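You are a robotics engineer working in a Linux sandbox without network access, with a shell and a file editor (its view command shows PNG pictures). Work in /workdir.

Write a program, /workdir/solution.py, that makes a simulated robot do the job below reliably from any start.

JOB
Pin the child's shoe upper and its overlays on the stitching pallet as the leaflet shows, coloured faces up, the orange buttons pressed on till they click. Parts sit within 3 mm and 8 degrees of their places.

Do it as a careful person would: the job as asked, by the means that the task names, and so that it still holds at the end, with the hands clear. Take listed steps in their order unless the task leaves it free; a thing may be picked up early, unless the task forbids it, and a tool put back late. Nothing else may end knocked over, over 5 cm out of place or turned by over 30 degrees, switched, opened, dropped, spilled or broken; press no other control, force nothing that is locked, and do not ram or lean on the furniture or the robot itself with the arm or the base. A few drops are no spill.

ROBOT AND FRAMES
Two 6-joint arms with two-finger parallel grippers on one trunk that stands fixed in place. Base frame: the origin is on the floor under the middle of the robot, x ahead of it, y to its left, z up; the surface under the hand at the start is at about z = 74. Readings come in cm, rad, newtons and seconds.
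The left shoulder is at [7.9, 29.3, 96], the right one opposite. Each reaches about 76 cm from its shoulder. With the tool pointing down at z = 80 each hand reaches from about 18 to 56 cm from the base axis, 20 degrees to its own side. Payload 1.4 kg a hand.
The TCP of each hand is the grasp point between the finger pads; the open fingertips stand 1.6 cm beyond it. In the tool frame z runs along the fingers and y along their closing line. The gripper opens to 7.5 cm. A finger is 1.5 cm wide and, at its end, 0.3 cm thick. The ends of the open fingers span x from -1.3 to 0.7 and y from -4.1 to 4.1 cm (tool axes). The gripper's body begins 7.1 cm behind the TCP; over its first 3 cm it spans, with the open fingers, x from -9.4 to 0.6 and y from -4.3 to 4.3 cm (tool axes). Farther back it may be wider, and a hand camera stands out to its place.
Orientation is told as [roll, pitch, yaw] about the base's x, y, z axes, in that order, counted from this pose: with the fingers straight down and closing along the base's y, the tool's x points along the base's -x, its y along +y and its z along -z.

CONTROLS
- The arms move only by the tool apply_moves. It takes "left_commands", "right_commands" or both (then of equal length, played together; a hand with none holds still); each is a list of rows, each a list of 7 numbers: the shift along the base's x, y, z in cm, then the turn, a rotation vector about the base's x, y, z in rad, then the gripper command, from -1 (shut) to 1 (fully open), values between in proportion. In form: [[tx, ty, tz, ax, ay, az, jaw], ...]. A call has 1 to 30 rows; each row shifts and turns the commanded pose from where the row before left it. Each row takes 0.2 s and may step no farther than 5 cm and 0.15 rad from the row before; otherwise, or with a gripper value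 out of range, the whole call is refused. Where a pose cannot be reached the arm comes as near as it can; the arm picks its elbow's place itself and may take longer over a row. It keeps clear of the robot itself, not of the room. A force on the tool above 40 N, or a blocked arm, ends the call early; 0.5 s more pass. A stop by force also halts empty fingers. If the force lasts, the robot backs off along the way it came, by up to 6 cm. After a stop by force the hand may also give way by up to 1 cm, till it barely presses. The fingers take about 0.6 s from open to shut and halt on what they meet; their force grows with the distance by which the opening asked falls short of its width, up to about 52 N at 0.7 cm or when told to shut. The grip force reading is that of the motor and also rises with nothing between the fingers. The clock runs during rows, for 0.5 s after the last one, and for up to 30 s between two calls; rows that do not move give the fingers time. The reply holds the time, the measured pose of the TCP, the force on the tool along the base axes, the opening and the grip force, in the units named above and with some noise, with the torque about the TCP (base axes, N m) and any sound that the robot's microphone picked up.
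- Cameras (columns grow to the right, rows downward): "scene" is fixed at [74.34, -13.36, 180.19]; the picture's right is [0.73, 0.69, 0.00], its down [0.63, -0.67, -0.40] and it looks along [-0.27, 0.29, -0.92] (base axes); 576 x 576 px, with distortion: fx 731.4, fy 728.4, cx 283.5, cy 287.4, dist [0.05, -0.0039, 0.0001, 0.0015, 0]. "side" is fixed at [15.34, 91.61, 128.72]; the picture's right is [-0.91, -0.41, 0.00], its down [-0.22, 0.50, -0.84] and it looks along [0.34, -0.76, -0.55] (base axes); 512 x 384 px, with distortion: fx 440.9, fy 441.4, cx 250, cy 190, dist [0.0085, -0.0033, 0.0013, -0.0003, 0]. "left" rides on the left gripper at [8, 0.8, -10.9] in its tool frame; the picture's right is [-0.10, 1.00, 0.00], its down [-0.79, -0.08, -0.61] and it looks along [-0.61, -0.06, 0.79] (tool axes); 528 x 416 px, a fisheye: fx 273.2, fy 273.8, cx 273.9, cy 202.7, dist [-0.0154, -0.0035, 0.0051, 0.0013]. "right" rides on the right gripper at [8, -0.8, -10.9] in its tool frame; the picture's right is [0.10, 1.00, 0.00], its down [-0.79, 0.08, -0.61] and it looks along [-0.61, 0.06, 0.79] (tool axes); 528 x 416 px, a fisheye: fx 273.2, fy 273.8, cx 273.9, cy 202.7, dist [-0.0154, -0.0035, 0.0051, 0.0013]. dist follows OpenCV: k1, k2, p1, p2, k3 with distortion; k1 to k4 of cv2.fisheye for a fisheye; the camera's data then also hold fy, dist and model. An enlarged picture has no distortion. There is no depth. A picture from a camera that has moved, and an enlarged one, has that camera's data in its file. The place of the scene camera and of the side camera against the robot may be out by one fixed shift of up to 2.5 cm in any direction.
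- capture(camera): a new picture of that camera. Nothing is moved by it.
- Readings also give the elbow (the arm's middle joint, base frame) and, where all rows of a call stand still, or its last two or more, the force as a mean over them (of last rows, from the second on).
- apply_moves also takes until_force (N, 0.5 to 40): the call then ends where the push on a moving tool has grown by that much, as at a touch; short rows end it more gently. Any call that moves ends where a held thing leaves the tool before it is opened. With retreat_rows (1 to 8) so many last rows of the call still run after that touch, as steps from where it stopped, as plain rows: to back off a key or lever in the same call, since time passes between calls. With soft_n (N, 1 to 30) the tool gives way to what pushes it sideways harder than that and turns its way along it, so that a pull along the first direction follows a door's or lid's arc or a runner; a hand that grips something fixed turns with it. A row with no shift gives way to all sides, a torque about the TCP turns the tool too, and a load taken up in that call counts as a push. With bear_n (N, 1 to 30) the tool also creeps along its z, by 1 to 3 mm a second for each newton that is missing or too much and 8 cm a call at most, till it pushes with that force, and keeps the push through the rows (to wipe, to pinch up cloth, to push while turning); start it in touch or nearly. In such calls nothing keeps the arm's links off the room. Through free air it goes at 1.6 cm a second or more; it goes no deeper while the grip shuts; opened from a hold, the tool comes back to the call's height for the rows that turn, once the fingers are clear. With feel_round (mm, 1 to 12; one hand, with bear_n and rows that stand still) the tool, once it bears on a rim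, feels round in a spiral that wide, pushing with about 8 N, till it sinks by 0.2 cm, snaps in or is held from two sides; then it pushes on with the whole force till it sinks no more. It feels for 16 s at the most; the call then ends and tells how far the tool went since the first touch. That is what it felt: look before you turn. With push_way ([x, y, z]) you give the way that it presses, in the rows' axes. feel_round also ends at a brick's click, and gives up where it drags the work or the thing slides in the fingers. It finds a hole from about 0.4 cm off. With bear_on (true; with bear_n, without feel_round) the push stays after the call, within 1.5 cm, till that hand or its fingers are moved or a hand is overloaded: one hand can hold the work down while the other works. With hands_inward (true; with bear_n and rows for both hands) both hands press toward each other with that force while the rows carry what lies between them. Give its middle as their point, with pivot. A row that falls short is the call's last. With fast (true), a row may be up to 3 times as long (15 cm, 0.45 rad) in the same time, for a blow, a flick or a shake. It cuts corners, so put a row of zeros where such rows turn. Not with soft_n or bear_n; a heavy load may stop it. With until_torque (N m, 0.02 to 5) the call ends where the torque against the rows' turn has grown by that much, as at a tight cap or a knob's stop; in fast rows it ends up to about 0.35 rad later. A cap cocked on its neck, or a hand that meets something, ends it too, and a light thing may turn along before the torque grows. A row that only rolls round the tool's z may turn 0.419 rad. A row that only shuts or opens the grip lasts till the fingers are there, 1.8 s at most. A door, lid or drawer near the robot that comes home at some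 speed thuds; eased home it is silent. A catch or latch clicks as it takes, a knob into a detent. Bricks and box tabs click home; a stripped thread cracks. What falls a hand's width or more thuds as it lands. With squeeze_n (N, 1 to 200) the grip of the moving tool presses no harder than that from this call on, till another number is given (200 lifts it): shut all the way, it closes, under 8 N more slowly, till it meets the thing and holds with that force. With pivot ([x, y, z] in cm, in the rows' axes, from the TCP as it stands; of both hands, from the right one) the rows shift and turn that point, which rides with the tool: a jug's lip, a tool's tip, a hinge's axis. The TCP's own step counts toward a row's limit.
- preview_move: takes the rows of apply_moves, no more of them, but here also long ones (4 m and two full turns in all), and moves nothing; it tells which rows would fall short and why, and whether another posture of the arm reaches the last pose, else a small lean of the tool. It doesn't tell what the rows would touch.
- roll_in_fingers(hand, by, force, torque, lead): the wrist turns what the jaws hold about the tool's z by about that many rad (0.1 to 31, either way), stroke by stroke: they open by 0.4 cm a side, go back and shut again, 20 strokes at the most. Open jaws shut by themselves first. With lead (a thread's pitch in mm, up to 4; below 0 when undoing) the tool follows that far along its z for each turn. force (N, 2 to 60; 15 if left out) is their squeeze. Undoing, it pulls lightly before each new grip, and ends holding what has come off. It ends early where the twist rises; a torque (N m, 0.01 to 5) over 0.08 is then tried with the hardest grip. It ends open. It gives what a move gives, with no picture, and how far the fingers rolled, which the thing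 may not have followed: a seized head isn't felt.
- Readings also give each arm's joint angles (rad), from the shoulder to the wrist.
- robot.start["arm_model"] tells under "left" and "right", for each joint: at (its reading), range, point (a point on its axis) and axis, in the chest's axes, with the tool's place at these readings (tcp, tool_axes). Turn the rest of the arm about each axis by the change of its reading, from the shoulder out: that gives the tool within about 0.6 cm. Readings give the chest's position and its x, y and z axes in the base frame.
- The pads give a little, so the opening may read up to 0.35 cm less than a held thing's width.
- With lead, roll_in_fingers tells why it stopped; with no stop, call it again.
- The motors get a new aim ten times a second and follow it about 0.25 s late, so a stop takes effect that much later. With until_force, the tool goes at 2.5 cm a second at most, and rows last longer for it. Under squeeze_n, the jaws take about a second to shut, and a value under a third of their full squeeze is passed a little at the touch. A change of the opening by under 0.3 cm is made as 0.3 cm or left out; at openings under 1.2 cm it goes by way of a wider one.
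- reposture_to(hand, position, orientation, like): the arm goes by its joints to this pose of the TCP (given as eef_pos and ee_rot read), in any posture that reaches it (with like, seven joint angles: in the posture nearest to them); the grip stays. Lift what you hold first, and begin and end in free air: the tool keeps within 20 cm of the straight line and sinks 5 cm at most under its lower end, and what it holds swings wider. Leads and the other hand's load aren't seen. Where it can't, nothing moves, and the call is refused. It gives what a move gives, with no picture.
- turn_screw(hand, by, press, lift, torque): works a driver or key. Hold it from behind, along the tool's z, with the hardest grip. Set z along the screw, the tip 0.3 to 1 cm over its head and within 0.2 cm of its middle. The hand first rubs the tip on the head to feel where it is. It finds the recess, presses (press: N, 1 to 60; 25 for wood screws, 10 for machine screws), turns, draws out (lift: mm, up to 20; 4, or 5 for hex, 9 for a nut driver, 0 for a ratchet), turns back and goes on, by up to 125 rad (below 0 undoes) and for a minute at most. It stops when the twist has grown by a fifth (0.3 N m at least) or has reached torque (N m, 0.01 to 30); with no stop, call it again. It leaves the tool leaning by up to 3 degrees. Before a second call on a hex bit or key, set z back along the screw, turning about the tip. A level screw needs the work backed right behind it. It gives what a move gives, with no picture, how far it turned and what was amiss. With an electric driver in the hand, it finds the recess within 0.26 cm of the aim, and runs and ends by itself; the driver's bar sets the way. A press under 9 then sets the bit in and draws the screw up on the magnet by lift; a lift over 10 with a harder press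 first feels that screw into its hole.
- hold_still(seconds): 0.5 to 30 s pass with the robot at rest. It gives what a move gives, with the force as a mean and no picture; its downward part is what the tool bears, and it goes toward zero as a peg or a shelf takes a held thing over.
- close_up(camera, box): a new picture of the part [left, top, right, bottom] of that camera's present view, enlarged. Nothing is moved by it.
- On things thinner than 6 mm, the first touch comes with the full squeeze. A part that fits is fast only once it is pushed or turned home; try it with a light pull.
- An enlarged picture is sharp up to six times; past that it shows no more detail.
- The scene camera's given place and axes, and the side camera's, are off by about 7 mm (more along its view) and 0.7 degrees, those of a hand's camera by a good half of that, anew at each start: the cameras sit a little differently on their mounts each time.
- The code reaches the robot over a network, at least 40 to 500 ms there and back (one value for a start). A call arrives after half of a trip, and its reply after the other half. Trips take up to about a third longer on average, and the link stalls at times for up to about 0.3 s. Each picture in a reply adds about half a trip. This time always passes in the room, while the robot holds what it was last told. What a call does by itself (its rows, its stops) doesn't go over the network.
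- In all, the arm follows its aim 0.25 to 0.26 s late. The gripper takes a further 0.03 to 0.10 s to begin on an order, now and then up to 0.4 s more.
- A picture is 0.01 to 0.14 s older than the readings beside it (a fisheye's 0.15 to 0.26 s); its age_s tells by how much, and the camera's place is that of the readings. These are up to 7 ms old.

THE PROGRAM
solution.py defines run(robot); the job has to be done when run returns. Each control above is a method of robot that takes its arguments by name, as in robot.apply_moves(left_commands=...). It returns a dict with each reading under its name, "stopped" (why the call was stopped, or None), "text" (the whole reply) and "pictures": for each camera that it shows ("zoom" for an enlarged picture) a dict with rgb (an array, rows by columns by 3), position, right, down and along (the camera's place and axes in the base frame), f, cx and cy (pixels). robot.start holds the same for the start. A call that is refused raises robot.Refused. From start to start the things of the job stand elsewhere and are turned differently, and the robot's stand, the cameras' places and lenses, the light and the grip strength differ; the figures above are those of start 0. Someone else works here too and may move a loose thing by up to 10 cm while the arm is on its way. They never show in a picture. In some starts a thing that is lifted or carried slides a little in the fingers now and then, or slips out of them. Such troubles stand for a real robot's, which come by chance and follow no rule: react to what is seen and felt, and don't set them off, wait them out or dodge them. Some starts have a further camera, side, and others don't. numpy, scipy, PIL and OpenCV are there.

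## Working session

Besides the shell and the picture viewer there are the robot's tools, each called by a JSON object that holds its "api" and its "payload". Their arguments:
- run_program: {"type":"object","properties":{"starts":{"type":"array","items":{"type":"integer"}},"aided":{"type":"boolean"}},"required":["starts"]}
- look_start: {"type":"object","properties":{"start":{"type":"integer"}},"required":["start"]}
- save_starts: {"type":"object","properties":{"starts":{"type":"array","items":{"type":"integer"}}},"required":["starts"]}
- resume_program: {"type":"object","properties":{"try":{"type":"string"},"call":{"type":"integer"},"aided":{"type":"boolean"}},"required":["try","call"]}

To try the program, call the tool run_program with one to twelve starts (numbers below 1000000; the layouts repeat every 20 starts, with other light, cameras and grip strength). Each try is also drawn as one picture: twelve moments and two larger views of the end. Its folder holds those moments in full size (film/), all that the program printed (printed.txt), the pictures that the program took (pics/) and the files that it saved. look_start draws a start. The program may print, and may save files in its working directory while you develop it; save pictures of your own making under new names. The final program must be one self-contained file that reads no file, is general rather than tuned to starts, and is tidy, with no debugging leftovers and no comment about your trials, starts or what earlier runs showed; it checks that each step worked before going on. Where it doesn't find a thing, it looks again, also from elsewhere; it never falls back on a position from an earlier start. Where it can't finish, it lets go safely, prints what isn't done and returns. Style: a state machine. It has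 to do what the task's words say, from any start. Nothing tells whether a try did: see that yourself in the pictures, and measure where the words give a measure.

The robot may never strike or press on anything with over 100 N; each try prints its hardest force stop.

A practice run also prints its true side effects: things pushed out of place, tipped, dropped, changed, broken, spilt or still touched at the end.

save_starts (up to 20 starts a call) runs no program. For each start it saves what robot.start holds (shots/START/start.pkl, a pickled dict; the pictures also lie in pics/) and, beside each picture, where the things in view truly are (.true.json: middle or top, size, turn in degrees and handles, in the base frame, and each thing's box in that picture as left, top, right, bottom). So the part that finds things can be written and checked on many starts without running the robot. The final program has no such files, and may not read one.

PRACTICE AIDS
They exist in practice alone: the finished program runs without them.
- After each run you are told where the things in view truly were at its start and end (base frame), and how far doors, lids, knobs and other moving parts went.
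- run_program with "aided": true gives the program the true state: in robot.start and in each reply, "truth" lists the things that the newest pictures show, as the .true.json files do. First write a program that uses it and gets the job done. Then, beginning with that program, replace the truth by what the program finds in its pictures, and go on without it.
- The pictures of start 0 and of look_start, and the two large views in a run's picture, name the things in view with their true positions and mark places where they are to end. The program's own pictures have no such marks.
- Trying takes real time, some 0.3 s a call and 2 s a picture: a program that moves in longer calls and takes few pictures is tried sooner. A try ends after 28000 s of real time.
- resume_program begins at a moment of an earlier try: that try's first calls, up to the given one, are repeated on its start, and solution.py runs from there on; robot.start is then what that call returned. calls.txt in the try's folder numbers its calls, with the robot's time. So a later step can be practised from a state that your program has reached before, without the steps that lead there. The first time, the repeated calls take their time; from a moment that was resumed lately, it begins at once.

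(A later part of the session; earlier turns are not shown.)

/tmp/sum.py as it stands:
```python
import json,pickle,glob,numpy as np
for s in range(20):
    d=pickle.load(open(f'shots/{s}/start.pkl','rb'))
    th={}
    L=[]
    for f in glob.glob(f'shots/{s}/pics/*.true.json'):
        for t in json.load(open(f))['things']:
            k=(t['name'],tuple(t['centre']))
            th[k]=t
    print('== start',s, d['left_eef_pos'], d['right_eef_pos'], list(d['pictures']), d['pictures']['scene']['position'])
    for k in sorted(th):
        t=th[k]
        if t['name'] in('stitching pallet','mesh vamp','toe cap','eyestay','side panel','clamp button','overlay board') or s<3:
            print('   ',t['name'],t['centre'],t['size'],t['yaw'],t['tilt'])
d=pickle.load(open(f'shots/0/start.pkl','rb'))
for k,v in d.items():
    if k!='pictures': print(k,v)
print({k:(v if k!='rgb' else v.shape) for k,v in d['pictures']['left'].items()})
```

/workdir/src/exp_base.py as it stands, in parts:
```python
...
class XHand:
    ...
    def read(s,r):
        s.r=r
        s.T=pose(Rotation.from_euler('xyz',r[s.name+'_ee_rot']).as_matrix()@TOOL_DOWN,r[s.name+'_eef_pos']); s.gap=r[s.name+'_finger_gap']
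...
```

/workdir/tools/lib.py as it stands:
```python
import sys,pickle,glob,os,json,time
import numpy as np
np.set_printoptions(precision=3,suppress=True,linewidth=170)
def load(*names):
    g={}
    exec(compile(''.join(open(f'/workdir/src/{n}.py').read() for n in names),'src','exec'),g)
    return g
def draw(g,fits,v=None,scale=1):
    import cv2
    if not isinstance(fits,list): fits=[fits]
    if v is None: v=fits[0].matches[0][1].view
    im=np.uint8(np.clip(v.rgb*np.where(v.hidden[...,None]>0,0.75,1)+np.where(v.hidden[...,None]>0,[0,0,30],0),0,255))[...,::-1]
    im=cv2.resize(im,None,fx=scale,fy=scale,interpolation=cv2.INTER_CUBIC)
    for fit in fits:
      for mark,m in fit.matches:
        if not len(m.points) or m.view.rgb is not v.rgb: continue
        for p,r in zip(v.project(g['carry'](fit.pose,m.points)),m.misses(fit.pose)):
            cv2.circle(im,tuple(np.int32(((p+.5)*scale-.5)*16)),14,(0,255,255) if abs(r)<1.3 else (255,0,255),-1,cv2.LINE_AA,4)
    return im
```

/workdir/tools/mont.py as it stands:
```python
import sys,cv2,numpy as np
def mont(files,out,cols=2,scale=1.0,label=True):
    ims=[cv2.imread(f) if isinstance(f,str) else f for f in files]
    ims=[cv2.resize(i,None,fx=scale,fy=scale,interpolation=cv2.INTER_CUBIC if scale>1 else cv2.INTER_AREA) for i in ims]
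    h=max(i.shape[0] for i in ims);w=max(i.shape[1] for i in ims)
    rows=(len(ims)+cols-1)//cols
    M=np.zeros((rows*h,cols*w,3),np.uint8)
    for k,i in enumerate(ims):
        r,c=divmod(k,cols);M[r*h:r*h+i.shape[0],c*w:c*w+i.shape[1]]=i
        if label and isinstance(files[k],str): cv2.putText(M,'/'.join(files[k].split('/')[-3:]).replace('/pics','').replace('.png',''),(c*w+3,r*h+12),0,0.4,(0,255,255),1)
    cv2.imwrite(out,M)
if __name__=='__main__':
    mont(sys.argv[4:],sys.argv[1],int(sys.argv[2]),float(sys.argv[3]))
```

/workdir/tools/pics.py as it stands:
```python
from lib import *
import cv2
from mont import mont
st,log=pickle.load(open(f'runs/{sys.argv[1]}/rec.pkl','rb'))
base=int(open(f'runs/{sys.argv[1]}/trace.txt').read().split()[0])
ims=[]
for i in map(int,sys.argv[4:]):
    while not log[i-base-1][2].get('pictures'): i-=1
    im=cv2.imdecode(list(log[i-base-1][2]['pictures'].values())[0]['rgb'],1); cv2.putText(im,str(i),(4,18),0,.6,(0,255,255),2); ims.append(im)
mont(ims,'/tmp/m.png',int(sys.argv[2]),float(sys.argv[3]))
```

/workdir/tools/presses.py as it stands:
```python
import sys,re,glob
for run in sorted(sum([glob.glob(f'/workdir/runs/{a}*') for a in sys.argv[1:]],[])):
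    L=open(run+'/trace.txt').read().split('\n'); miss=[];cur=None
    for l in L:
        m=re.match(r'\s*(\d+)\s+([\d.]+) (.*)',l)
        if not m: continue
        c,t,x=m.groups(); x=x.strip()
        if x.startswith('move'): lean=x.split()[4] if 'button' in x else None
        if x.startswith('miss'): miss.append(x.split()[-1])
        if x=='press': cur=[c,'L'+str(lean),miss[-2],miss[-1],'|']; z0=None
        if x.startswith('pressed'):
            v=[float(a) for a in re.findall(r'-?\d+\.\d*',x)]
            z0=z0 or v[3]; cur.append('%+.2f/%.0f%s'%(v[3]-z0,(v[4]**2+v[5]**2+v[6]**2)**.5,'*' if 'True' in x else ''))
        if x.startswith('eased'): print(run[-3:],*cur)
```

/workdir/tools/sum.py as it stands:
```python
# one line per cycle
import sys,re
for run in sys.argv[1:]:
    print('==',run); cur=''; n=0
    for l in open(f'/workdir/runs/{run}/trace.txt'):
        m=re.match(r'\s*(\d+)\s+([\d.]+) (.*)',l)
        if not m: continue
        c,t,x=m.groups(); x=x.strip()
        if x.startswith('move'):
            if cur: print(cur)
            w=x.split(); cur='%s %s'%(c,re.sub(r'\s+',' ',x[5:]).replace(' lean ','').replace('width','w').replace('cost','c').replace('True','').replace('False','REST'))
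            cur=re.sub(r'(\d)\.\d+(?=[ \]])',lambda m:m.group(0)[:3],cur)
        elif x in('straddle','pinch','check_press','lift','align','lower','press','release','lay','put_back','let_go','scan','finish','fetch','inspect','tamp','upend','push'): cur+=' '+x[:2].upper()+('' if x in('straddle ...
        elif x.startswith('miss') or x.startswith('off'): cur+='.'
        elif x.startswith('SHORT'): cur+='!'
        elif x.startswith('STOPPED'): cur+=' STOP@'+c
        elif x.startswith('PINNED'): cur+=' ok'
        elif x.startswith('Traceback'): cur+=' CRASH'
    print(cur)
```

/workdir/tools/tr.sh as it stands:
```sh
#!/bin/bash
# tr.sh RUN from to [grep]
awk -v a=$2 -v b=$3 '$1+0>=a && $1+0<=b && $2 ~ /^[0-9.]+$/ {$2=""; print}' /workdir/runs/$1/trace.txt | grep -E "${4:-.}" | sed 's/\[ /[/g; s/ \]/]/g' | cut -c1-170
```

{"api": "run_program", "payload": {"starts": [140,141,142,143,145,147,151,152,154,155,156,157], "aided": true}}

```text
start 140: the program ran to its end; ended at 834 s after 536 calls; force stops 0; side effects: none; picture: runs/015_start140/film.png
truly, at the start (base frame, cm): stitching pallet middle [46.1, 23.2, 75.2], turned -90.0 degrees; mesh vamp middle [49.4, 48.4, 75.9], turned -96.0 degrees; toe cap middle [58.6, -0.8, 75.7], turned -91.0 degrees; eyestay middle [45.3, -0.6, 75.7], turned -1.0 degrees; side panel middle [51.1, 3.7, 75.7], turned 89.0 degrees; eyestay middle [40.3, -0.5, 75.7], turned -1.0 degrees; side panel middle [50.9, -5.1, 75.7], turned -91.0 degrees; clamp button middle [36.3, 49.6, 74.6], turned 86.0 degrees; clamp button middle [33.6, 0.9, 74.6], turned -170.0 degrees; clamp button middle [32.4, 6.6, 74.6], turned -66.0 degrees; last heel middle [40.5, -19.0, 77.0], turned -98.0 degrees; overlay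 board middle [49.8, -0.7, 74.8], turned -91.0 degrees; vamp rest middle [48.9, 48.4, 74.8], turned -96.0 degrees; last thimble middle [38.0, -36.2, 77.3], turned -90.0 degrees; instep block middle [54.3, -19.1, 75.3], turned -84.0 degrees; parts block middle [38.0, -39.0, 76.1], turned -90.0 degrees
truly, at the end (base frame, cm): stitching pallet middle [46.2, 23.2, 75.2], turned -90.0 degrees; mesh vamp middle [46.6, 23.2, 75.2], turned -90.0 degrees; toe cap middle [40.4, 23.2, 75.5], turned -90.0 degrees; eyestay middle [49.5, 26.0, 75.5], turned 85.0 degrees; side panel middle [50.9, 29.8, 75.5], turned 96.0 degrees; eyestay middle [49.5, 20.4, 75.5], turned 94.0 degrees; side panel middle [51.0, 16.7, 75.5], turned -98.0 degrees; clamp button middle [50.8, 15.6, 76.3], turned 101.0 degrees; clamp button middle [39.0, 23.2, 76.3], turned 176.0 degrees; clamp button middle [50.8, 30.8, 76.3], turned -82.0 degrees; cleat middle [37.5, 68.4, 75.7], turned -90.0 degrees; thumb screw middle [38.0, -41.8, 77.3], turned -90.0 degrees; short stud middle [37.5, 73.6, 75.8], turned -90.0 degrees; parts block middle [38.0, -39.0, 76.1], turned -90.0 degrees; short stud middle [42.5, 68.4, 75.8], turned -90.0 degrees; last thimble middle [38.0, -36.2, 77.3], turned -90.0 degrees

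start 141: the program ran to its end; ended at 916 s after 597 calls; force stops 0; side effects: none; picture: runs/015_start141/film.png
truly, at the start (base frame, cm): stitching pallet middle [53.6, 6.2, 75.2], turned -88.0 degrees; mesh vamp middle [49.8, 34.5, 75.9], turned -80.0 degrees; toe cap middle [60.5, -16.9, 75.7], turned -92.0 degrees; eyestay middle [47.3, -16.4, 75.7], turned -2.0 degrees; side panel middle [53.2, -12.2, 75.7], turned 88.0 degrees; eyestay middle [42.3, -16.2, 75.7], turned -2.0 degrees; side panel middle [52.9, -21.0, 75.7], turned -92.0 degrees; clamp button middle [38.1, 1.6, 74.6], turned 103.0 degrees; clamp button middle [37.8, -4.7, 74.6], turned -99.0 degrees; clamp button middle [35.9, 27.5, 74.6], turned 147.0 degrees; last heel middle [45.5, -34.0, 77.0], turned -98.0 degrees; overlay board middle [51.8, -16.5, 74.8], turned -92.0 degrees; vamp rest middle [49.3, 34.4, 74.8], turned -80.0 degrees; last thimble middle [43.0, -51.2, 77.3], turned -90.0 degrees; instep block middle [59.3, -34.1, 75.3], turned -84.0 degrees; parts block middle [43.0, -54.0, 76.1], turned -90.0 degrees
truly, at the end (base frame, cm): stitching pallet middle [53.6, 6.2, 75.2], turned -88.0 degrees; mesh vamp middle [54.1, 6.3, 75.2], turned -88.0 degrees; toe cap middle [47.8, 6.1, 75.5], turned -88.0 degrees; eyestay middle [56.9, 3.5, 75.5], turned -84.0 degrees; side panel middle [58.1, 12.9, 75.5], turned 100.0 degrees; eyestay middle [56.8, 9.2, 75.5], turned 88.0 degrees; side panel middle [58.5, -0.1, 75.5], turned -96.0 degrees; clamp button middle [58.0, 14.0, 76.3], turned 90.0 degrees; clamp button middle [58.5, -1.3, 76.3], turned -144.0 degrees; clamp button middle [46.4, 6.0, 76.3], turned 13.0 degrees; cleat middle [42.5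, 53.4, 75.7], turned -90.0 degrees; short stud middle [42.5, 58.6, 75.8], turned -90.0 degrees; thumb screw middle [43.0, -56.8, 77.3], turned -90.0 degrees; last thimble middle [43.0, -51.2, 77.3], turned -90.0 degrees; parts block middle [43.0, -54.0, 76.1], turned -90.0 degrees; short stud middle [47.5, 53.4, 75.8], turned -90.0 degrees

start 142: the program ran to its end; ended at 1263 s after 770 calls; force stops 0; side effects: none; picture: runs/015_start142/film.png
truly, at the start (base frame, cm): stitching pallet middle [46.5, 16.5, 75.2], turned -84.0 degrees; mesh vamp middle [51.5, 44.7, 75.9], turned -87.0 degrees; toe cap middle [61.8, -8.1, 75.7], turned -88.0 degrees; eyestay middle [48.5, -8.4, 75.7], turned 2.0 degrees; side panel middle [54.1, -3.9, 75.7], turned 92.0 degrees; eyestay middle [43.5, -8.6, 75.7], turned 2.0 degrees; side panel middle [54.4, -12.7, 75.7], turned -88.0 degrees; clamp button middle [44.4, 32.1, 74.6], turned 106.0 degrees; clamp button middle [33.3, 34.7, 74.6], turned -54.0 degrees; clamp button middle [34.9, -0.9, 74.6], turned 134.0 degrees; thumb screw middle [38.0, -46.8, 77.3], turned -90.0 degrees; last thimble middle [38.0, -41.2, 77.3], turned -90.0 degrees; parts block middle [38.0, -44.0, 76.1], turned -90.0 degrees; last heel middle [40.5, -24.0, 77.0], turned -98.0 degrees; last stand middle [52.5, -44.0, 75.7], turned -180.0 degrees; last forepart middle [45.5, -64.2, 76.2], turned -86.0 degrees
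truly, at the end (base frame, cm): stitching pallet middle [46.6, 16.5, 75.2], turned -84.0 degrees; mesh vamp middle [47.1, 16.5, 75.2], turned -84.0 degrees; toe cap middle [40.9, 15.9, 75.5], turned -84.0 degrees; eyestay middle [50.2, 14.0, 75.5], turned 100.0 degrees; side panel middle [50.7, 23.5, 75.5], turned 104.0 degrees; eyestay middle [49.6, 19.5, 75.5], turned 92.0 degrees; side panel middle [52.1, 10.4, 75.5], turned -92.0 degrees; clamp button middle [51.9, 9.3, 76.3], turned 7.0 degrees; clamp button middle [39.4, 15.8, 76.3], turned -63.0 degrees; clamp button middle [50.4, 24.5, 76.3], turned 155.0 degrees; thumb screw middle [38.0, -46.8, 77.3], turned -90.0 degrees; cleat middle [37.5, 63.4, 75.7], turned -90.0 degrees; parts block middle [38.0, -44.0, 76.1], turned -90.0 degrees; last thimble middle [38.0, -41.2, 77.3], turned -90.0 degrees; short stud middle [42.5, 63.4, 75.8], turned -90.0 degrees; last forepart middle [45.5, -64.2, 76.2], turned -86.0 degrees

start 143: the program ran to its end; ended at 940 s after 667 calls; force stops 0; side effects: none; picture: runs/015_start143/film.png
truly, at the start (base frame, cm): stitching pallet middle [52.4, 15.6, 75.2], turned -88.0 degrees; mesh vamp middle [56.6, 44.1, 75.9], turned -105.0 degrees; toe cap middle [60.4, -7.7, 75.7], turned -89.0 degrees; eyestay middle [47.1, -7.8, 75.7], turned 1.0 degrees; side panel middle [52.8, -3.4, 75.7], turned 91.0 degrees; eyestay middle [42.1, -7.9, 75.7], turned 1.0 degrees; side panel middle [52.9, -12.2, 75.7], turned -89.0 degrees; clamp button middle [41.4, 41.8, 74.6], turned 87.0 degrees; clamp button middle [58.1, 31.3, 74.6], turned -86.0 degrees; clamp button middle [34.6, 7.2, 74.6], turned -7.0 degrees; thumb screw middle [43.0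, -46.8, 77.3], turned -90.0 degrees; last thimble middle [43.0, -41.2, 77.3], turned -90.0 degrees; parts block middle [43.0, -44.0, 76.1], turned -90.0 degrees; last heel middle [45.5, -24.0, 77.0], turned -98.0 degrees; overlay board middle [51.6, -7.8, 74.8], turned -89.0 degrees; last stand middle [57.5, -44.0, 75.7], turned -180.0 degrees
truly, at the end (base frame, cm): stitching pallet middle [52.4, 15.6, 75.2], turned -88.0 degrees; mesh vamp middle [52.9, 15.7, 75.2], turned -88.0 degrees; toe cap middle [46.6, 15.5, 75.5], turned -88.0 degrees; eyestay middle [55.8, 13.0, 75.5], turned 96.0 degrees; side panel middle [57.0, 22.4, 75.5], turned 100.0 degrees; eyestay middle [55.6, 18.6, 75.5], turned 88.0 degrees; side panel middle [57.5, 9.3, 75.5], turned -95.0 degrees; clamp button middle [56.7, 23.4, 76.3], turned 41.0 degrees; clamp button middle [57.3, 8.2, 76.3], turned -164.0 degrees; clamp button middle [45.2, 15.3, 76.3], turned -47.0 degrees; thumb screw middle [43.0, -46.8, 77.3], turned -90.0 degrees; cleat middle [42.5, 63.4, 75.7], turned -90.0 degrees; short stud middle [42.5, 68.6, 75.8], turned -90.0 degrees; parts block middle [43.0, -44.0, 76.1], turned -90.0 degrees; last thimble middle [43.0, -41.2, 77.3], turned -90.0 degrees; short stud middle [47.5, 63.4, 75.8], turned -90.0 degrees
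align was stopped: stopped in row 7 (left hand): the held thing left the tool; the commanded pose is now the measured one

start 145: the program ran to its end; ended at 842 s after 613 calls; force stops 0; side effects: none; picture: runs/015_start145/film.png
truly, at the start (base frame, cm): stitching pallet middle [41.2, 22.9, 75.2], turned -89.0 degrees; mesh vamp middle [44.6, 47.8, 75.9], turned -95.0 degrees; toe cap middle [57.1, -2.8, 75.7], turned -85.0 degrees; eyestay middle [43.9, -4.0, 75.7], turned 5.0 degrees; side panel middle [49.2, 0.9, 75.7], turned 95.0 degrees; eyestay middle [39.0, -4.5, 75.7], turned 5.0 degrees; side panel middle [50.0, -7.9, 75.7], turned -85.0 degrees; clamp button middle [29.1, 45.8, 74.6], turned -126.0 degrees; clamp button middle [24.5, 40.6, 74.6], turned -105.0 degrees; clamp button middle [29.7, -7.1, 74.6], turned -78.0 degrees; thumb screw middle [33.0, -41.8, 77.3], turned -90.0 degrees; last thimble middle [33.0, -36.2, 77.3], turned -90.0 degrees; parts block middle [33.0, -39.0, 76.1], turned -90.0 degrees; last stand middle [47.5, -39.0, 75.7], turned -180.0 degrees; last heel middle [35.5, -19.0, 77.0], turned -98.0 degrees; last forepart middle [40.5, -59.3, 76.2], turned -86.0 degrees
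truly, at the end (base frame, cm): stitching pallet middle [41.2, 22.9, 75.2], turned -89.0 degrees; mesh vamp middle [41.8, 22.9, 75.2], turned -89.0 degrees; toe cap middle [35.5, 22.8, 75.5], turned -89.0 degrees; eyestay middle [44.5, 25.7, 75.5], turned 87.0 degrees; side panel middle [46.0, 29.5, 75.5], turned 99.0 degrees; eyestay middle [44.5, 20.2, 75.5], turned 95.0 degrees; side panel middle [46.1, 16.5, 75.5], turned -97.0 degrees; clamp button middle [45.8, 30.7, 76.3], turned 71.0 degrees; clamp button middle [46.0, 15.4, 76.3], turned 93.0 degrees; clamp button middle [34.0, 22.8, 76.3], turned -92.0 degrees; thumb screw middle [33.0, -41.8, 77.3], turned -90.0 degrees; cleat middle [32.5, 68.4, 75.7], turned -90.0 degrees; parts block middle [33.0, -39.0, 76.1], turned -90.0 degrees; last thimble middle [33.0, -36.2, 77.3], turned -90.0 degrees; short stud middle [37.5, 68.4, 75.8], turned -90.0 degrees; last forepart middle [40.5, -59.3, 76.2], turned -86.0 degrees

start 147: the program ran to its end; ended at 927 s after 646 calls; force stops 0; side effects: none; picture: runs/015_start147/film.png
truly, at the start (base frame, cm): stitching pallet middle [49.7, 1.8, 75.2], turned -97.0 degrees; mesh vamp middle [47.0, 30.4, 75.9], turned -64.0 degrees; toe cap middle [59.3, -22.6, 75.7], turned -86.0 degrees; eyestay middle [46.1, -23.5, 75.7], turned 4.0 degrees; side panel middle [51.5, -18.8, 75.7], turned 94.0 degrees; eyestay middle [41.2, -23.9, 75.7], turned 4.0 degrees; side panel middle [52.1, -27.5, 75.7], turned -86.0 degrees; clamp button middle [30.0, -12.2, 74.6], turned 10.0 degrees; clamp button middle [31.7, 4.3, 74.6], turned 150.0 degrees; clamp button middle [33.4, -17.6, 74.6], turned -129.0 degrees; last heel middle [40.5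, -39.0, 77.0], turned -98.0 degrees; overlay board middle [50.6, -23.2, 74.8], turned -86.0 degrees; instep block middle [54.3, -39.1, 75.3], turned -84.0 degrees; last thimble middle [38.0, -56.2, 77.3], turned -90.0 degrees; vamp rest middle [46.6, 30.2, 74.8], turned -64.0 degrees; parts block middle [38.0, -59.0, 76.1], turned -90.0 degrees
truly, at the end (base frame, cm): stitching pallet middle [49.7, 1.8, 75.2], turned -97.0 degrees; mesh vamp middle [50.3, 1.8, 75.2], turned -97.0 degrees; toe cap middle [43.9, 2.5, 75.5], turned -97.0 degrees; eyestay middle [53.4, 4.3, 75.5], turned -101.0 degrees; side panel middle [55.3, 7.8, 75.5], turned 91.0 degrees; eyestay middle [52.7, -1.3, 75.5], turned -93.0 degrees; side panel middle [53.8, -5.2, 75.5], turned -105.0 degrees; clamp button middle [55.2, 8.8, 76.3], turned 19.0 degrees; clamp button middle [42.6, 2.6, 76.3], turned 127.0 degrees; clamp button middle [53.4, -6.3, 76.3], turned 179.0 degrees; short stud middle [37.5, 53.6, 75.8], turned -90.0 degrees; cleat middle [37.5, 48.4, 75.7], turned -90.0 degrees; thumb screw middle [38.0, -61.8, 77.3], turned -90.0 degrees; last thimble middle [38.0, -56.2, 77.3], turned -90.0 degrees; parts block middle [38.0, -59.0, 76.1], turned -90.0 degrees; cleat middle [42.5, 53.6, 75.7], turned -90.0 degrees

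start 151: the program ran to its end; ended at 913 s after 671 calls; force stops 0; side effects: none; picture: runs/015_start151/film.png
truly, at the start (base frame, cm): stitching pallet middle [58.6, 22.7, 75.2], turned 179.0 degrees; mesh vamp middle [54.5, 47.8, 75.9], turned -88.0 degrees; toe cap middle [57.3, -2.3, 75.7], turned -90.0 degrees; eyestay middle [44.1, -2.4, 75.7], turned 0.0 degrees; side panel middle [49.8, 2.1, 75.7], turned 90.0 degrees; eyestay middle [39.1, -2.4, 75.7], turned 0.0 degrees; side panel middle [49.8, -6.7, 75.7], turned -90.0 degrees; clamp button middle [39.3, 38.7, 74.6], turned 0.0 degrees; clamp button middle [40.6, 22.4, 74.6], turned 178.0 degrees; clamp button middle [38.0, 11.0, 74.6], turned -11.0 degrees; last heel middle [45.5, -19.0, 77.0], turned -98.0 degrees; overlay board middle [48.6, -2.3, 74.8], turned -90.0 degrees; last thimble middle [43.0, -36.2, 77.3], turned -90.0 degrees; instep block middle [59.3, -19.1, 75.3], turned -84.0 degrees; parts block middle [43.0, -39.0, 76.1], turned -90.0 degrees; thumb screw middle [43.0, -41.8, 77.3], turned -90.0 degrees
truly, at the end (base frame, cm): stitching pallet middle [58.6, 22.7, 75.2], turned 179.0 degrees; mesh vamp middle [58.7, 22.2, 75.2], turned 179.0 degrees; toe cap middle [58.8, 28.5, 75.5], turned 179.0 degrees; eyestay middle [55.8, 19.4, 75.5], turned 3.0 degrees; side panel middle [51.9, 18.1, 75.5], turned 171.0 degrees; eyestay middle [61.4, 19.3, 75.5], turned 175.0 degrees; side panel middle [65.1, 17.8, 75.5], turned 6.0 degrees; clamp button middle [50.9, 18.2, 76.3], turned -46.0 degrees; clamp button middle [58.8, 29.9, 76.3], turned 133.0 degrees; clamp button middle [66.2, 17.9, 76.3], turned 62.0 degrees; thumb screw middle [43.0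, -41.8, 77.3], turned -90.0 degrees; cleat middle [42.5, 68.4, 75.7], turned -90.0 degrees; parts block middle [43.0, -39.0, 76.1], turned -90.0 degrees; last thimble middle [43.0, -36.2, 77.3], turned -90.0 degrees; short stud middle [47.5, 68.4, 75.8], turned -90.0 degrees

start 152: the program ran to its end; ended at 1212 s after 736 calls; force stops 0; side effects: none; picture: runs/015_start152/film.png
truly, at the start (base frame, cm): stitching pallet middle [54.0, 12.5, 75.2], turned 95.0 degrees; mesh vamp middle [52.0, 40.6, 75.9], turned -97.0 degrees; toe cap middle [58.6, -13.9, 75.7], turned -89.0 degrees; eyestay middle [45.4, -14.2, 75.7], turned 1.0 degrees; side panel middle [51.0, -9.7, 75.7], turned 91.0 degrees; eyestay middle [40.4, -14.3, 75.7], turned 1.0 degrees; side panel middle [51.2, -18.5, 75.7], turned -89.0 degrees; clamp button middle [31.4, 13.5, 74.6], turned -23.0 degrees; clamp button middle [32.5, 21.0, 74.6], turned -78.0 degrees; clamp button middle [37.4, 18.2, 74.6], turned 88.0 degrees; thumb screw middle [38.0, -51.8, 77.3], turned -90.0 degrees; last thimble middle [38.0, -46.2, 77.3], turned -90.0 degrees; parts block middle [38.0, -49.0, 76.1], turned -90.0 degrees; last heel middle [40.5, -29.0, 77.0], turned -98.0 degrees; vamp rest middle [51.5, 40.7, 74.8], turned -97.0 degrees; last stand middle [52.5, -49.0, 75.7], turned -180.0 degrees
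truly, at the end (base frame, cm): stitching pallet middle [54.1, 12.5, 75.2], turned 95.0 degrees; mesh vamp middle [53.6, 12.5, 75.2], turned 95.0 degrees; toe cap middle [59.8, 13.1, 75.5], turned 95.0 degrees; eyestay middle [51.0, 9.4, 75.5], turned 91.0 degrees; side panel middle [48.7, 18.6, 75.5], turned 87.0 degrees; eyestay middle [50.6, 15.0, 75.5], turned 99.0 degrees; side panel middle [49.8, 5.5, 75.5], turned -77.0 degrees; clamp button middle [61.2, 13.1, 76.3], turned 53.0 degrees; clamp button middle [48.7, 19.6, 76.3], turned 4.0 degrees; clamp button middle [50.1, 4.4, 76.3], turned 138.0 degrees; thumb screw middle [38.0, -51.8, 77.3], turned -90.0 degrees; cleat middle [37.5, 58.4, 75.7], turned -90.0 degrees; short stud middle [37.5, 63.6, 75.8], turned -90.0 degrees; last thimble middle [38.0, -46.2, 77.3], turned -90.0 degrees; parts block middle [38.0, -49.0, 76.1], turned -90.0 degrees; short stud middle [42.5, 58.4, 75.8], turned -90.0 degrees

start 154: the program ran to its end; ended at 1094 s after 697 calls; force stops 0; side effects: none; picture: runs/015_start154/film.png
truly, at the start (base frame, cm): stitching pallet middle [48.3, 11.6, 75.2], turned -91.0 degrees; mesh vamp middle [47.9, 38.3, 75.9], turned -63.0 degrees; toe cap middle [53.6, -11.4, 75.7], turned -91.0 degrees; eyestay middle [40.4, -11.3, 75.7], turned -1.0 degrees; side panel middle [46.1, -7.0, 75.7], turned 89.0 degrees; eyestay middle [35.4, -11.2, 75.7], turned -1.0 degrees; side panel middle [46.0, -15.8, 75.7], turned -91.0 degrees; clamp button middle [32.5, 11.8, 74.6], turned 67.0 degrees; clamp button middle [26.0, 5.0, 74.6], turned 34.0 degrees; clamp button middle [26.7, 30.0, 74.6], turned 4.0 degrees; last heel middle [35.5, -29.0, 77.0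], turned -98.0 degrees; overlay board middle [44.9, -11.3, 74.8], turned -91.0 degrees; instep block middle [49.3, -29.1, 75.3], turned -84.0 degrees; last thimble middle [33.0, -46.2, 77.3], turned -90.0 degrees; parts block middle [33.0, -49.0, 76.1], turned -90.0 degrees; vamp rest middle [47.5, 38.1, 74.8], turned -63.0 degrees
truly, at the end (base frame, cm): stitching pallet middle [48.3, 11.6, 75.2], turned -91.0 degrees; mesh vamp middle [48.9, 11.6, 75.2], turned -91.0 degrees; toe cap middle [42.5, 11.7, 75.5], turned -91.0 degrees; eyestay middle [51.7, 14.3, 75.5], turned 84.0 degrees; side panel middle [53.2, 18.0, 75.5], turned 96.0 degrees; eyestay middle [51.6, 8.8, 75.5], turned 93.0 degrees; side panel middle [53.0, 5.0, 75.5], turned -99.0 degrees; clamp button middle [53.1, 19.1, 76.3], turned -46.0 degrees; clamp button middle [41.1, 11.7, 76.3], turned 46.0 degrees; clamp button middle [26.7, 30.0, 74.6], turned 4.0 degrees; thumb screw middle [33.0, -51.8, 77.3], turned -90.0 degrees; cleat middle [32.5, 58.4, 75.7], turned -90.0 degrees; short stud middle [32.5, 63.6, 75.8], turned -90.0 degrees; last thimble middle [33.0, -46.2, 77.3], turned -90.0 degrees; parts block middle [33.0, -49.0, 76.1], turned -90.0 degrees; short stud middle [37.5, 58.4, 75.8], turned -90.0 degrees
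The button or its place is out of reach.
Not done: the button is not pinned.

start 155: the program ran to its end; ended at 1013 s after 657 calls; force stops 0; side effects: none; picture: runs/015_start155/film.png
truly, at the start (base frame, cm): stitching pallet middle [52.4, 11.8, 75.2], turned -94.0 degrees; mesh vamp middle [53.8, 38.4, 75.9], turned -85.0 degrees; toe cap middle [60.5, -12.3, 75.7], turned -89.0 degrees; eyestay middle [47.3, -12.7, 75.7], turned 1.0 degrees; side panel middle [52.9, -8.1, 75.7], turned 91.0 degrees; eyestay middle [42.3, -12.8, 75.7], turned 1.0 degrees; side panel middle [53.1, -16.9, 75.7], turned -89.0 degrees; clamp button middle [32.2, -8.4, 74.6], turned 8.0 degrees; clamp button middle [36.9, 29.9, 74.6], turned -171.0 degrees; clamp button middle [32.8, -1.1, 74.6], turned -90.0 degrees; thumb screw middle [38.0, -51.8, 77.3], turned -90.0 degrees; last thimble middle [38.0, -46.2, 77.3], turned -90.0 degrees; parts block middle [38.0, -49.0, 76.1], turned -90.0 degrees; last heel middle [40.5, -29.0, 77.0], turned -98.0 degrees; last stand middle [52.5, -49.0, 75.7], turned -180.0 degrees; last forepart middle [45.5, -69.2, 76.2], turned -86.0 degrees
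truly, at the end (base frame, cm): stitching pallet middle [52.4, 11.8, 75.2], turned -94.0 degrees; mesh vamp middle [53.0, 11.7, 75.2], turned -94.0 degrees; toe cap middle [46.7, 12.2, 75.5], turned -94.0 degrees; eyestay middle [55.6, 8.8, 75.5], turned 90.0 degrees; side panel middle [56.7, 5.0, 75.5], turned -102.0 degrees; eyestay middle [56.0, 14.3, 75.5], turned 82.0 degrees; side panel middle [57.8, 18.0, 75.5], turned 94.0 degrees; clamp button middle [56.5, 3.8, 76.3], turned -7.0 degrees; clamp button middle [45.2, 12.3, 76.3], turned 168.0 degrees; clamp button middle [57.6, 19.0, 76.3], turned -44.0 degrees; thumb screw middle [38.0, -51.8, 77.3], turned -90.0 degrees; last thimble middle [38.0, -46.2, 77.3], turned -90.0 degrees; parts block middle [38.0, -49.0, 76.1], turned -90.0 degrees; short stud middle [42.5, 58.4, 75.8], turned -90.0 degrees; last forepart middle [45.5, -69.2, 76.2], turned -86.0 degrees; cleat middle [47.5, 58.4, 75.7], turned -90.0 degrees

start 156: the program ran to its end; ended at 1315 s after 673 calls; force stops 0; side effects: none; picture: runs/015_start156/film.png
truly, at the start (base frame, cm): stitching pallet middle [53.4, 11.3, 75.2], turned -92.0 degrees; mesh vamp middle [46.3, 39.3, 75.9], turned -74.0 degrees; toe cap middle [59.8, -12.1, 75.7], turned -85.0 degrees; eyestay middle [46.6, -13.3, 75.7], turned 5.0 degrees; side panel middle [51.9, -8.4, 75.7], turned 95.0 degrees; eyestay middle [41.6, -13.8, 75.7], turned 5.0 degrees; side panel middle [52.7, -17.2, 75.7], turned -85.0 degrees; clamp button middle [37.3, 19.1, 74.6], turned 85.0 degrees; clamp button middle [36.9, 9.6, 74.6], turned 173.0 degrees; clamp button middle [38.5, 23.5, 74.6], turned 12.0 degrees; thumb screw middle [43.0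, -51.8, 77.3], turned -90.0 degrees; last thimble middle [43.0, -46.2, 77.3], turned -90.0 degrees; parts block middle [43.0, -49.0, 76.1], turned -90.0 degrees; last heel middle [45.5, -29.0, 77.0], turned -98.0 degrees; overlay board middle [51.1, -12.9, 74.8], turned -85.0 degrees; vamp rest middle [45.8, 39.1, 74.8], turned -74.0 degrees
truly, at the end (base frame, cm): stitching pallet middle [53.4, 11.3, 75.2], turned -92.0 degrees; mesh vamp middle [54.0, 11.3, 75.2], turned -92.0 degrees; toe cap middle [47.7, 11.5, 75.5], turned -92.0 degrees; eyestay middle [56.7, 8.3, 75.5], turned 92.0 degrees; side panel middle [58.0, 4.6, 75.5], turned -100.0 degrees; eyestay middle [56.9, 14.0, 75.5], turned 84.0 degrees; side panel middle [58.5, 17.6, 75.5], turned 96.0 degrees; clamp button middle [46.2, 11.5, 76.3], turned 40.0 degrees; clamp button middle [58.4, 18.7, 76.3], turned -147.0 degrees; clamp button middle [57.8, 3.5, 76.3], turned 20.0 degrees; thumb screw middle [43.0, -51.8, 77.3], turned -90.0 degrees; cleat middle [42.5, 58.4, 75.7], turned -90.0 degrees; short stud middle [42.5, 63.6, 75.8], turned -90.0 degrees; last thimble middle [43.0, -46.2, 77.3], turned -90.0 degrees; parts block middle [43.0, -49.0, 76.1], turned -90.0 degrees; short stud middle [47.5, 58.4, 75.8], turned -90.0 degrees

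start 157: the program ran to its end; ended at 1123 s after 798 calls; force stops 0; side effects: none; picture: runs/015_start157/film.png
truly, at the start (base frame, cm): stitching pallet middle [54.0, 7.0, 75.2], turned -90.0 degrees; mesh vamp middle [55.5, 35.7, 75.9], turned -83.0 degrees; toe cap middle [62.1, -15.2, 75.7], turned -83.0 degrees; eyestay middle [49.0, -16.7, 75.7], turned 7.0 degrees; side panel middle [54.1, -11.7, 75.7], turned 97.0 degrees; eyestay middle [44.0, -17.3, 75.7], turned 7.0 degrees; side panel middle [55.1, -20.4, 75.7], turned -83.0 degrees; clamp button middle [37.4, 11.0, 74.6], turned -39.0 degrees; clamp button middle [36.8, 22.6, 74.6], turned 85.0 degrees; clamp button middle [69.4, -1.8, 74.6], turned 66.0 degrees; thumb screw middle [43.0, -56.8, 77.3], turned -90.0 degrees; last thimble middle [43.0, -51.2, 77.3], turned -90.0 degrees; parts block middle [43.0, -54.0, 76.1], turned -90.0 degrees; last heel middle [45.5, -34.0, 77.0], turned -98.0 degrees; last stand middle [57.5, -54.0, 75.7], turned -180.0 degrees; last forepart middle [50.5, -74.2, 76.2], turned -86.0 degrees
truly, at the end (base frame, cm): stitching pallet middle [54.0, 7.0, 75.2], turned -90.0 degrees; mesh vamp middle [54.5, 7.0, 75.2], turned -90.0 degrees; toe cap middle [48.2, 7.0, 75.5], turned -90.0 degrees; eyestay middle [57.3, 9.9, 75.5], turned 86.0 degrees; side panel middle [58.8, 0.5, 75.5], turned -98.0 degrees; eyestay middle [57.3, 4.3, 75.5], turned 94.0 degrees; side panel middle [58.8, 13.7, 75.5], turned 97.0 degrees; clamp button middle [58.7, 14.7, 76.3], turned 7.0 degrees; clamp button middle [46.8, 7.0, 76.3], turned 39.0 degrees; clamp button middle [58.7, -0.6, 76.3], turned -94.0 degrees; thumb screw middle [43.0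, -56.8, 77.3], turned -90.0 degrees; short stud middle [42.5, 58.6, 75.8], turned -90.0 degrees; cleat middle [42.5, 53.4, 75.7], turned -90.0 degrees; last thimble middle [43.0, -51.2, 77.3], turned -90.0 degrees; parts block middle [43.0, -54.0, 76.1], turned -90.0 degrees; cleat middle [47.5, 58.6, 75.7], turned -90.0 degrees
lay was stopped: stopped in row 8 (right hand): the held thing left the tool; the commanded pose is now the measured one
```

```bash
cd /workdir; python3 tools/sum.py 015_start154 | tail -5 | cut -c1-200; tools/tr.sh 015_start154 630 700 "spot|  button|scan|survey|plan|rivals" | cut -c1-120 | head -50
```

```text
350 eyestay left20 w 1.8 c 3.0 [ 40.4 -10.0] -> [52.1 15.5]  ST. PI LI AL... LO.. RE ok
410 side panel left28 w 4.2 c 3.5 [46.4 -5.9] -> [53.7 19.2]  ST. PI LI AL... LO.. RE ok
463 side panel right36 w 4.2 c 8.8 [ 46.2 -14.8] -> [53.3 6.1]  ST. PI LI AL... LO.. RE ok
519 button left10 w 2.0 c 1.5 [26.4 6.5 ] -> [41.5 13.0]  ST.. PI LI AL... LO.. PRE RE ok
602 button left10 w 2.0 c 2.2 [32.8 13.1] -> [53.5 20.3]  ST. PI LI AL.... LO.. PRE RE ok FIN
692  survey
697  rivals [0.58 0.51 0.78 0.79 0.8 0.78 0.72]
697  button 0.86 blue -0.65 axis [-1. 0.02 0.07]
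697  spot button [70.74 15.78 80.82] -91 tilt 86 0.80
697  plan
```

```bash
cd /workdir && python3 tools/sum.py $(ls runs | grep 015_) | grep -vE "^[0-9]+ [a-z ]+[0-9]+ w [0-9.]+ c [0-9.]+ \[[^]]*\] -> \[[^]]*\] +ST\.+ PI LI AL\.{1,5} LO\.\. (PRE )?RE ok( FIN)?$" | cut -c1-190
```

```text
== 015_start140
== 015_start141
319 side panel right20 w 4.2 c 12.3 [ 52.5 -10.5] -> [37.0 8.7] REST ST. PI LI LAY LET
== 015_start142
394 side panel right20 w 4.2 c 10.0 [ 57.0 -10.4] -> [36.0 -4.7] REST ST.. PI LI LAY LET
618 button left40 w 2.0 c 8.4 [74.9 32.2] -> [34.5 13.2] REST
631 button left20 w 2.0 c 2.3 [47.6 34.4] -> [54.9 11.5]  ST. PI LI AL... LO.. AL... LO.. PRE RE ok FIN
== 015_start143
75 toe cap right36 w 3.2 c 11.3 [59.2 -9.4] -> [45.5 14.3]  ST. PI LET
326 side panel right20 w 4.2 c 14.1 [ 53.2 -13.8] -> [35.9 11.2] REST ST. PI LI LAY LET
366 side panel left28 w 4.2 c 4.2 [35.6 10.0] -> [57.7 8.2]  ST.. PI LI AL.! STOP@397 PUT LAY LET
412 side panel left36 w 4.2 c 6.5 [57.9 8.1] -> [57.8 8.2]  ok
551 button left28 w 2.0 c 5.7 [58.3 30.2] -> [57.7 7.1]  ST LET
569 button left36 w 2.0 c 7.3 [64.5 30.9] -> [57.7 7.1]  ST. PI LI AL....... LO.. PRE RE ok FIN
== 015_start145
71 toe cap right36 w 3.2 c 10.9 [56.4 -0.4] -> [34.3 24.9]  ST. PI LET
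175 eyestay left10 w 1.8 c 1.9 [39.9 -2.0] -> [45.3 27.9]  ST.. PI LET
== 015_start147
346 side panel right20 w 4.2 c 10.9 [ 52.5 -17.6 ] -> [32.9 -3.7] REST ST. PI LI LAY LET
== 015_start151
86 toe cap right36 w 3.1 c 17.4 [55.4 -1.3] -> [35.8 26.3] REST ST.. PI LI LAY LET
241 eyestay left0 w 1.8 c 15.4 [38.3 -1.5] -> [60.9 20.2]  ST. PI LI AL. PUT LAY LET
== 015_start152
23 vamp left10 w 6.8 c 9.1 [48.9 41.0] -> [48.9 41.0] REST ST. PI LI LAY LET
114 toe cap right28 w 3.2 c 20.0 [ 54.7 -13.7] -> [32.6 -0.8] REST ST. PI LI LAY LET
153 toe cap left28 w 3.1 c 8.0 [32.9 -1.2] -> [58.6 13.5] 
392 side panel right20 w 4.2 c 9.4 [48.4 -9.4] -> [30.0 7.2] REST ST. PI LI LAY LET
493 button left10 w 2.0 c 1.9 [29.8 21.3] -> [46.1 20.1]  ST LET
== 015_start154
109 toe cap right28 w 3.1 c 4.3 [ 52.4 -10.2] -> [41.5 13.0]  ST. PI LI AL... LO.. AL.. LO.. RE ok
208 eyestay left20 w 1.8 c 2.4 [35.4 -9.9] -> [51.9 9.9]  ST. PI LI AL.... LO.. AL.... LO.. RE ok
== 015_start155
75 toe cap right36 w 3.2 c 11.0 [ 57.8 -14.1] -> [43.8 10.5]  ST. PI LI AL... LO.. AL.. LO.. AL.. LO.. RE ok
263 side panel right20 w 4.2 c 10.8 [ 51.8 -18.7] -> [32.2 6.0] REST ST. PI LI LAY LET
361 side panel right20 w 4.2 c 12.4 [ 51.7 -10.0] -> [32.2 5.4] REST ST. PI LI LAY LET
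513 button left20 w 2.0 c 3.2 [31.4 -2.5 ] -> [56.3 17.2]  ST LET
== 015_start156
127 eyestay left28 w 1.8 c 5.0 [ 42.3 -16.7] -> [57.3 11.0]  ST.. PI LET
268 side panel right20 w 4.2 c 11.3 [ 53.2 -20.3] -> [37.2 -3.5 ] REST ST. PI LI LAY LET
356 side panel right20 w 4.2 c 13.9 [ 52.5 -11.4] -> [37.2 -4.5 ] REST ST. PI LI LAY LET
== 015_start157
124 eyestay right10 w 1.8 c 12.0 [ 47.4 -16.3] -> [34.5 -7.5] REST ST.. PI LI LAY LET
282 side panel right20 w 4.2 c 12.3 [ 53.6 -20.0] -> [35.2 -0.5 ] REST ST. PI LI LAY LET
379 side panel right20 w 4.2 c 18.7 [ 52.7 -11.1] -> [35.7 -4.5 ] REST ST.. PI LI LAY LET
615 button right52 w 2.0 c 52.6 [67.7 -1.4] -> [35.5 9. ] REST ST... PI LI LAY! STOP@646 LET SCA
671 button left40 w 2.0 c 4.8 [60.2 4.8] -> [37.3 25.2] REST
677 button left45 w 2.0 c 34.7 [60.8 4.5] -> [35.5 -5. ] REST ST. PI LI LAY LET
```

```bash
cd /workdir && tools/tr.sh 015_start142 612 632 "spot|  button|scan|survey|plan|rivals" | cut -c1-120; tools/tr.sh 015_start154 515 520 "spot|  button";  tools/tr.sh 015_start154 597 603 "spot|  button"; python3 tools/pics.py 015_start154 2 1 695 697; cp /tmp/m.png /tmp/a.png; python3 tools/pics.py 015_start142 2 1 616 618; python3 tools/mont.py /tmp/m2.png 1 0.75 /tmp/a.png /tmp/m.png
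```

```text
612  survey
618  rivals [0.48 0.47 0.67 0.63 0.66 0.66 0.67]
618  button 0.78 blue -0.65 axis [0.98 -0.1 -0.15]
618  spot button [75.14 32.4 73.67] -96 tilt 81 0.67
618  plan
622  survey
627  rivals [0.76 0.74 0.95 0.95 0.95 0.95 0.95]
627  button 0.95 blue -0.46 axis [0.03 -0.09 1.]
627  spot button [47.56 34.59 74.39] 17 tilt 5 0.95
631  plan
517  button 0.98 blue -0.55 axis [-0.01 0.01 1.]
517  spot button [32.93 13.13 74.51] 15 tilt 1 0.98
518  button 0.92 blue -0.58 axis [-0.01 0.01 1.]
518  spot button [26.41 6.48 75.08] 15 tilt 1 0.92
519  button 0.86 blue -0.65 axis [-1. 0.02 0.07]
519  spot button [70.77 15.77 80.79] -91 tilt 86 0.80
601  button 0.97 blue -0.55 axis [-0.01 0.01 1.]
601  spot button [32.93 13.13 74.49] 15 tilt 1 0.97
602  button 0.86 blue -0.64 axis [-1. 0.02 0.07]
602  spot button [70.75 15.79 80.83] -91 tilt 86 0.81
```

View /tmp/m2.png

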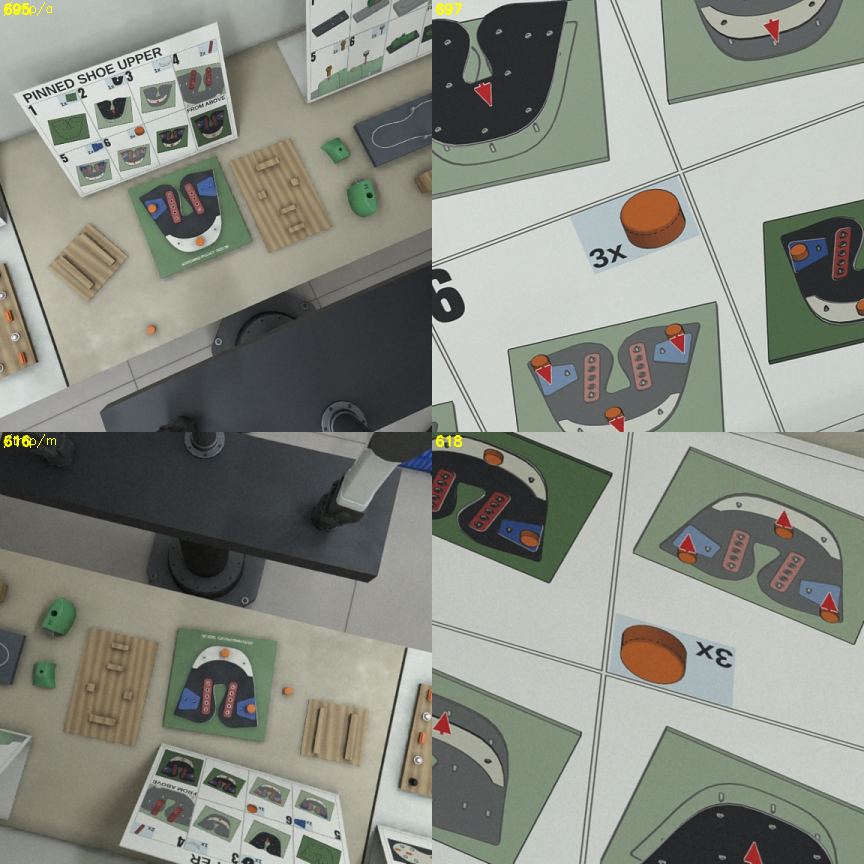

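```bash
cd /workdir && python3 tools/presses.py 015_ | awk '{print $1,$2,$3,$4,$5,$NF}' | column -c 200; cat tools/zerr.py | head -30; python3 tools/zerr.py button 015_ | tail -42 | cut -c1-150
```

```text
# measured hole height minus true, per hold
from lib import *
import re
for run in sorted(sum([glob.glob(f'runs/{a}*') for a in sys.argv[2:]],[])):
    st,log=pickle.load(open(f'{run}/rec.pkl','rb')); out=[]; cur=None
    for l in open(f'{run}/trace.txt'):
        m=re.match(r'\s*(\d+)\s+([\d.]+) (.*)',l)
        if not m: continue
        c,t,x=m.groups(); x=x.strip(); c=int(c)
        if x.startswith('move'):
            w=x.split(); cur=[w[1][:3]+w[w.index('lean')-1][0]+w[w.index('lean')+1],{}] if re.search(sys.argv[1],x) else None
            if cur: out.append(cur); name=w[1]
        if x.startswith('miss') and cur and log[c-1][2].get('pictures'):
            z=np.mean(list(map(float,x.split(' z ')[1].split())))
            tr=[t for t in log[c-1][2]['truth'] if name in t['name']]
            if not tr or z>2.6: continue
            t=max(tr,key=lambda t:t['centre'][2]); 
            half={'button':0.64,'vamp':0.19}.get(name,0.1)
            cur[1][c]=z-(t['centre'][2]-half-75)
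    print(run[5:8],run[14:],*['%s:%+.2f'%(n,np.mean(list(d.values()))) for n,d in out if d])
015 140 butl10:-0.14 butl10:+0.01 butl10:-0.13
015 141 butl10:-0.14 butl20:+0.01 butr36:-0.07
015 142 butl10:-0.15 butl10:-0.04 butl20:-0.05
015 143 butl10:-0.12 butl20:-0.03 butl36:-0.00
015 145 butl10:-0.13 butl10:-0.03 butl10:-0.08
015 147 butl10:-0.16 butl20:+0.00 butr20:-0.11
015 151 butl10:-0.12 butl20:-0.12 butl36:-0.07
015 152 butl10:-0.05 butl20:-0.12 butl28:-0.06
015 154 butl10:-0.09 butl10:-0.01
015 155 butl10:-0.11 butl20:-0.02 butl28:-0.04
015 156 butl10:-0.12 butl28:-0.01 butl36:+0.03
015 157 butl10:-0.14 butl28:-0.01 butr36:-0.07bash: column: command not found
```

```bash
cd /workdir && cat > /tmp/t3.py <<'E'
from lib import *
import cv2
for run in sorted(glob.glob('runs/015_*'))[:8]:
    g={}; exec(compile(open(f'{run}/solution.py').read(),'solution.py','exec'),g)
    st,log=pickle.load(open(f'{run}/rec.pkl','rb')); states=pickle.load(open(f'{run}/states.pkl','rb'))
    class R: start={}
    line=''
    for n0,name,blob in states:
        if name not in('lift','bring','lower','press','lift_off'): continue
        j=g['load_job'](blob,R())
        if j.kind is not g['BUTTON']: continue
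        d=np.linalg.norm((g['inverse'](j.hand.mount)@j.held)[:3,3])
        if name=='lift': d0=d; line+=' | %s'%('toe' if abs(j.target[0,3])<1 else 'pan')
        else: line+=' %s%+.2f'%(name[0],d-d0)
    print(run[-3:],line)
E
PYTHONPATH=$PYTHONPATH:tools python3 /tmp/t3.py; python3 tools/presses.py 015_ | awk '{printf "%s %s %s %s %s   ", $1,$3,$4,$5,$NF; if (NR%3==0) print ""}'
```

```text
140  | toe b-0.01 l-0.02 p-0.03 | pan b-0.01 l-0.08 p-0.07 | pan b-0.00 l+0.03 p-0.01
141  | toe b-0.00 l-0.02 p-0.01 | pan b-0.22 l-0.10 p-0.08 | pan b-0.02 l-0.02 p-0.05
142  | toe b-0.01 l-0.02 p-0.03 | pan b-0.01 l+0.08 p+0.13 | pan b-0.01 l-0.03 l-0.04 l+0.04 p+0.02
143  | toe b+0.01 l+0.00 p-0.00 | pan b-0.03 l-0.07 p-0.07 | pan b-0.02 l-0.13 p-0.19
145  | toe b-0.00 l-0.01 p-0.02 | pan b+0.02 l-0.05 p-0.03 | pan b-0.01 l-0.02 p-0.04
147  | toe b-0.00 l-0.01 p-0.01 | pan b+0.00 l-0.10 p-0.10 | pan b-0.01 l+0.04 p+0.02
151  | pan b+0.05 l-0.01 p+0.02 | toe b-0.00 l-0.00 p-0.02 | pan b-0.68 l-0.20 p-0.21
152  | pan b+0.01 l+0.02 p+0.02 | pan b-0.03 l-0.02 p-0.01 | toe b-0.00 l+0.03 p+0.00
140 L10 1.65 0.88 -0.15/10*   140 L10 1.59 0.97 -0.20/10*   140 L10 1.69 0.77 -0.19/8*   
141 L10 1.56 1.1 -0.25/7*   141 L20 1.64 0.76 -0.27/11*   141 L36 1.65 1.17 -0.28/14*   
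142 L10 1.59 0.95 -0.13/8*   142 L10 1.64 0.76 -0.22/10*   142 L20 1.66 0.76 -0.29/11*   
143 L10 1.68 1.03 -0.12/9*   143 L20 1.62 0.79 -0.16/11*   143 L36 1.75 1.18 -0.16/9*   
145 L10 1.62 0.74 -0.08/13*   145 L10 1.7 0.74 -0.11/7*   145 L10 1.62 0.95 -0.13/11*   
147 L10 1.79 0.64 -0.19/9*   147 L20 1.71 0.94 -0.29/13*   147 L20 1.65 1.06 -0.24/9*   
151 L10 1.68 0.8 -0.27/13*   151 L20 1.61 0.88 -0.25/11*   151 L36 1.69 0.9 -0.31/16*   
152 L10 1.59 0.81 -0.19/11*   152 L20 1.66 0.79 -0.21/13*   152 L28 1.45 0.99 -0.23/12*   
154 L10 1.51 1.02 -0.23/9*   154 L10 1.52 1.0 -0.24/9*   155 L10 1.71 0.86 -0.19/9*   
155 L20 1.5 0.97 -0.22/9*   155 L28 1.73 1.16 -0.17/7*   156 L10 1.62 0.97 -0.18/9*   
156 L28 1.67 0.94 -0.20/11*   156 L36 1.64 0.96 -0.20/10*   157 L10 1.53 1.03 -0.20/10*   
157 L28 1.46 0.94 -0.20/11*   157 L36 1.58 1.15 -0.20/13*   
```

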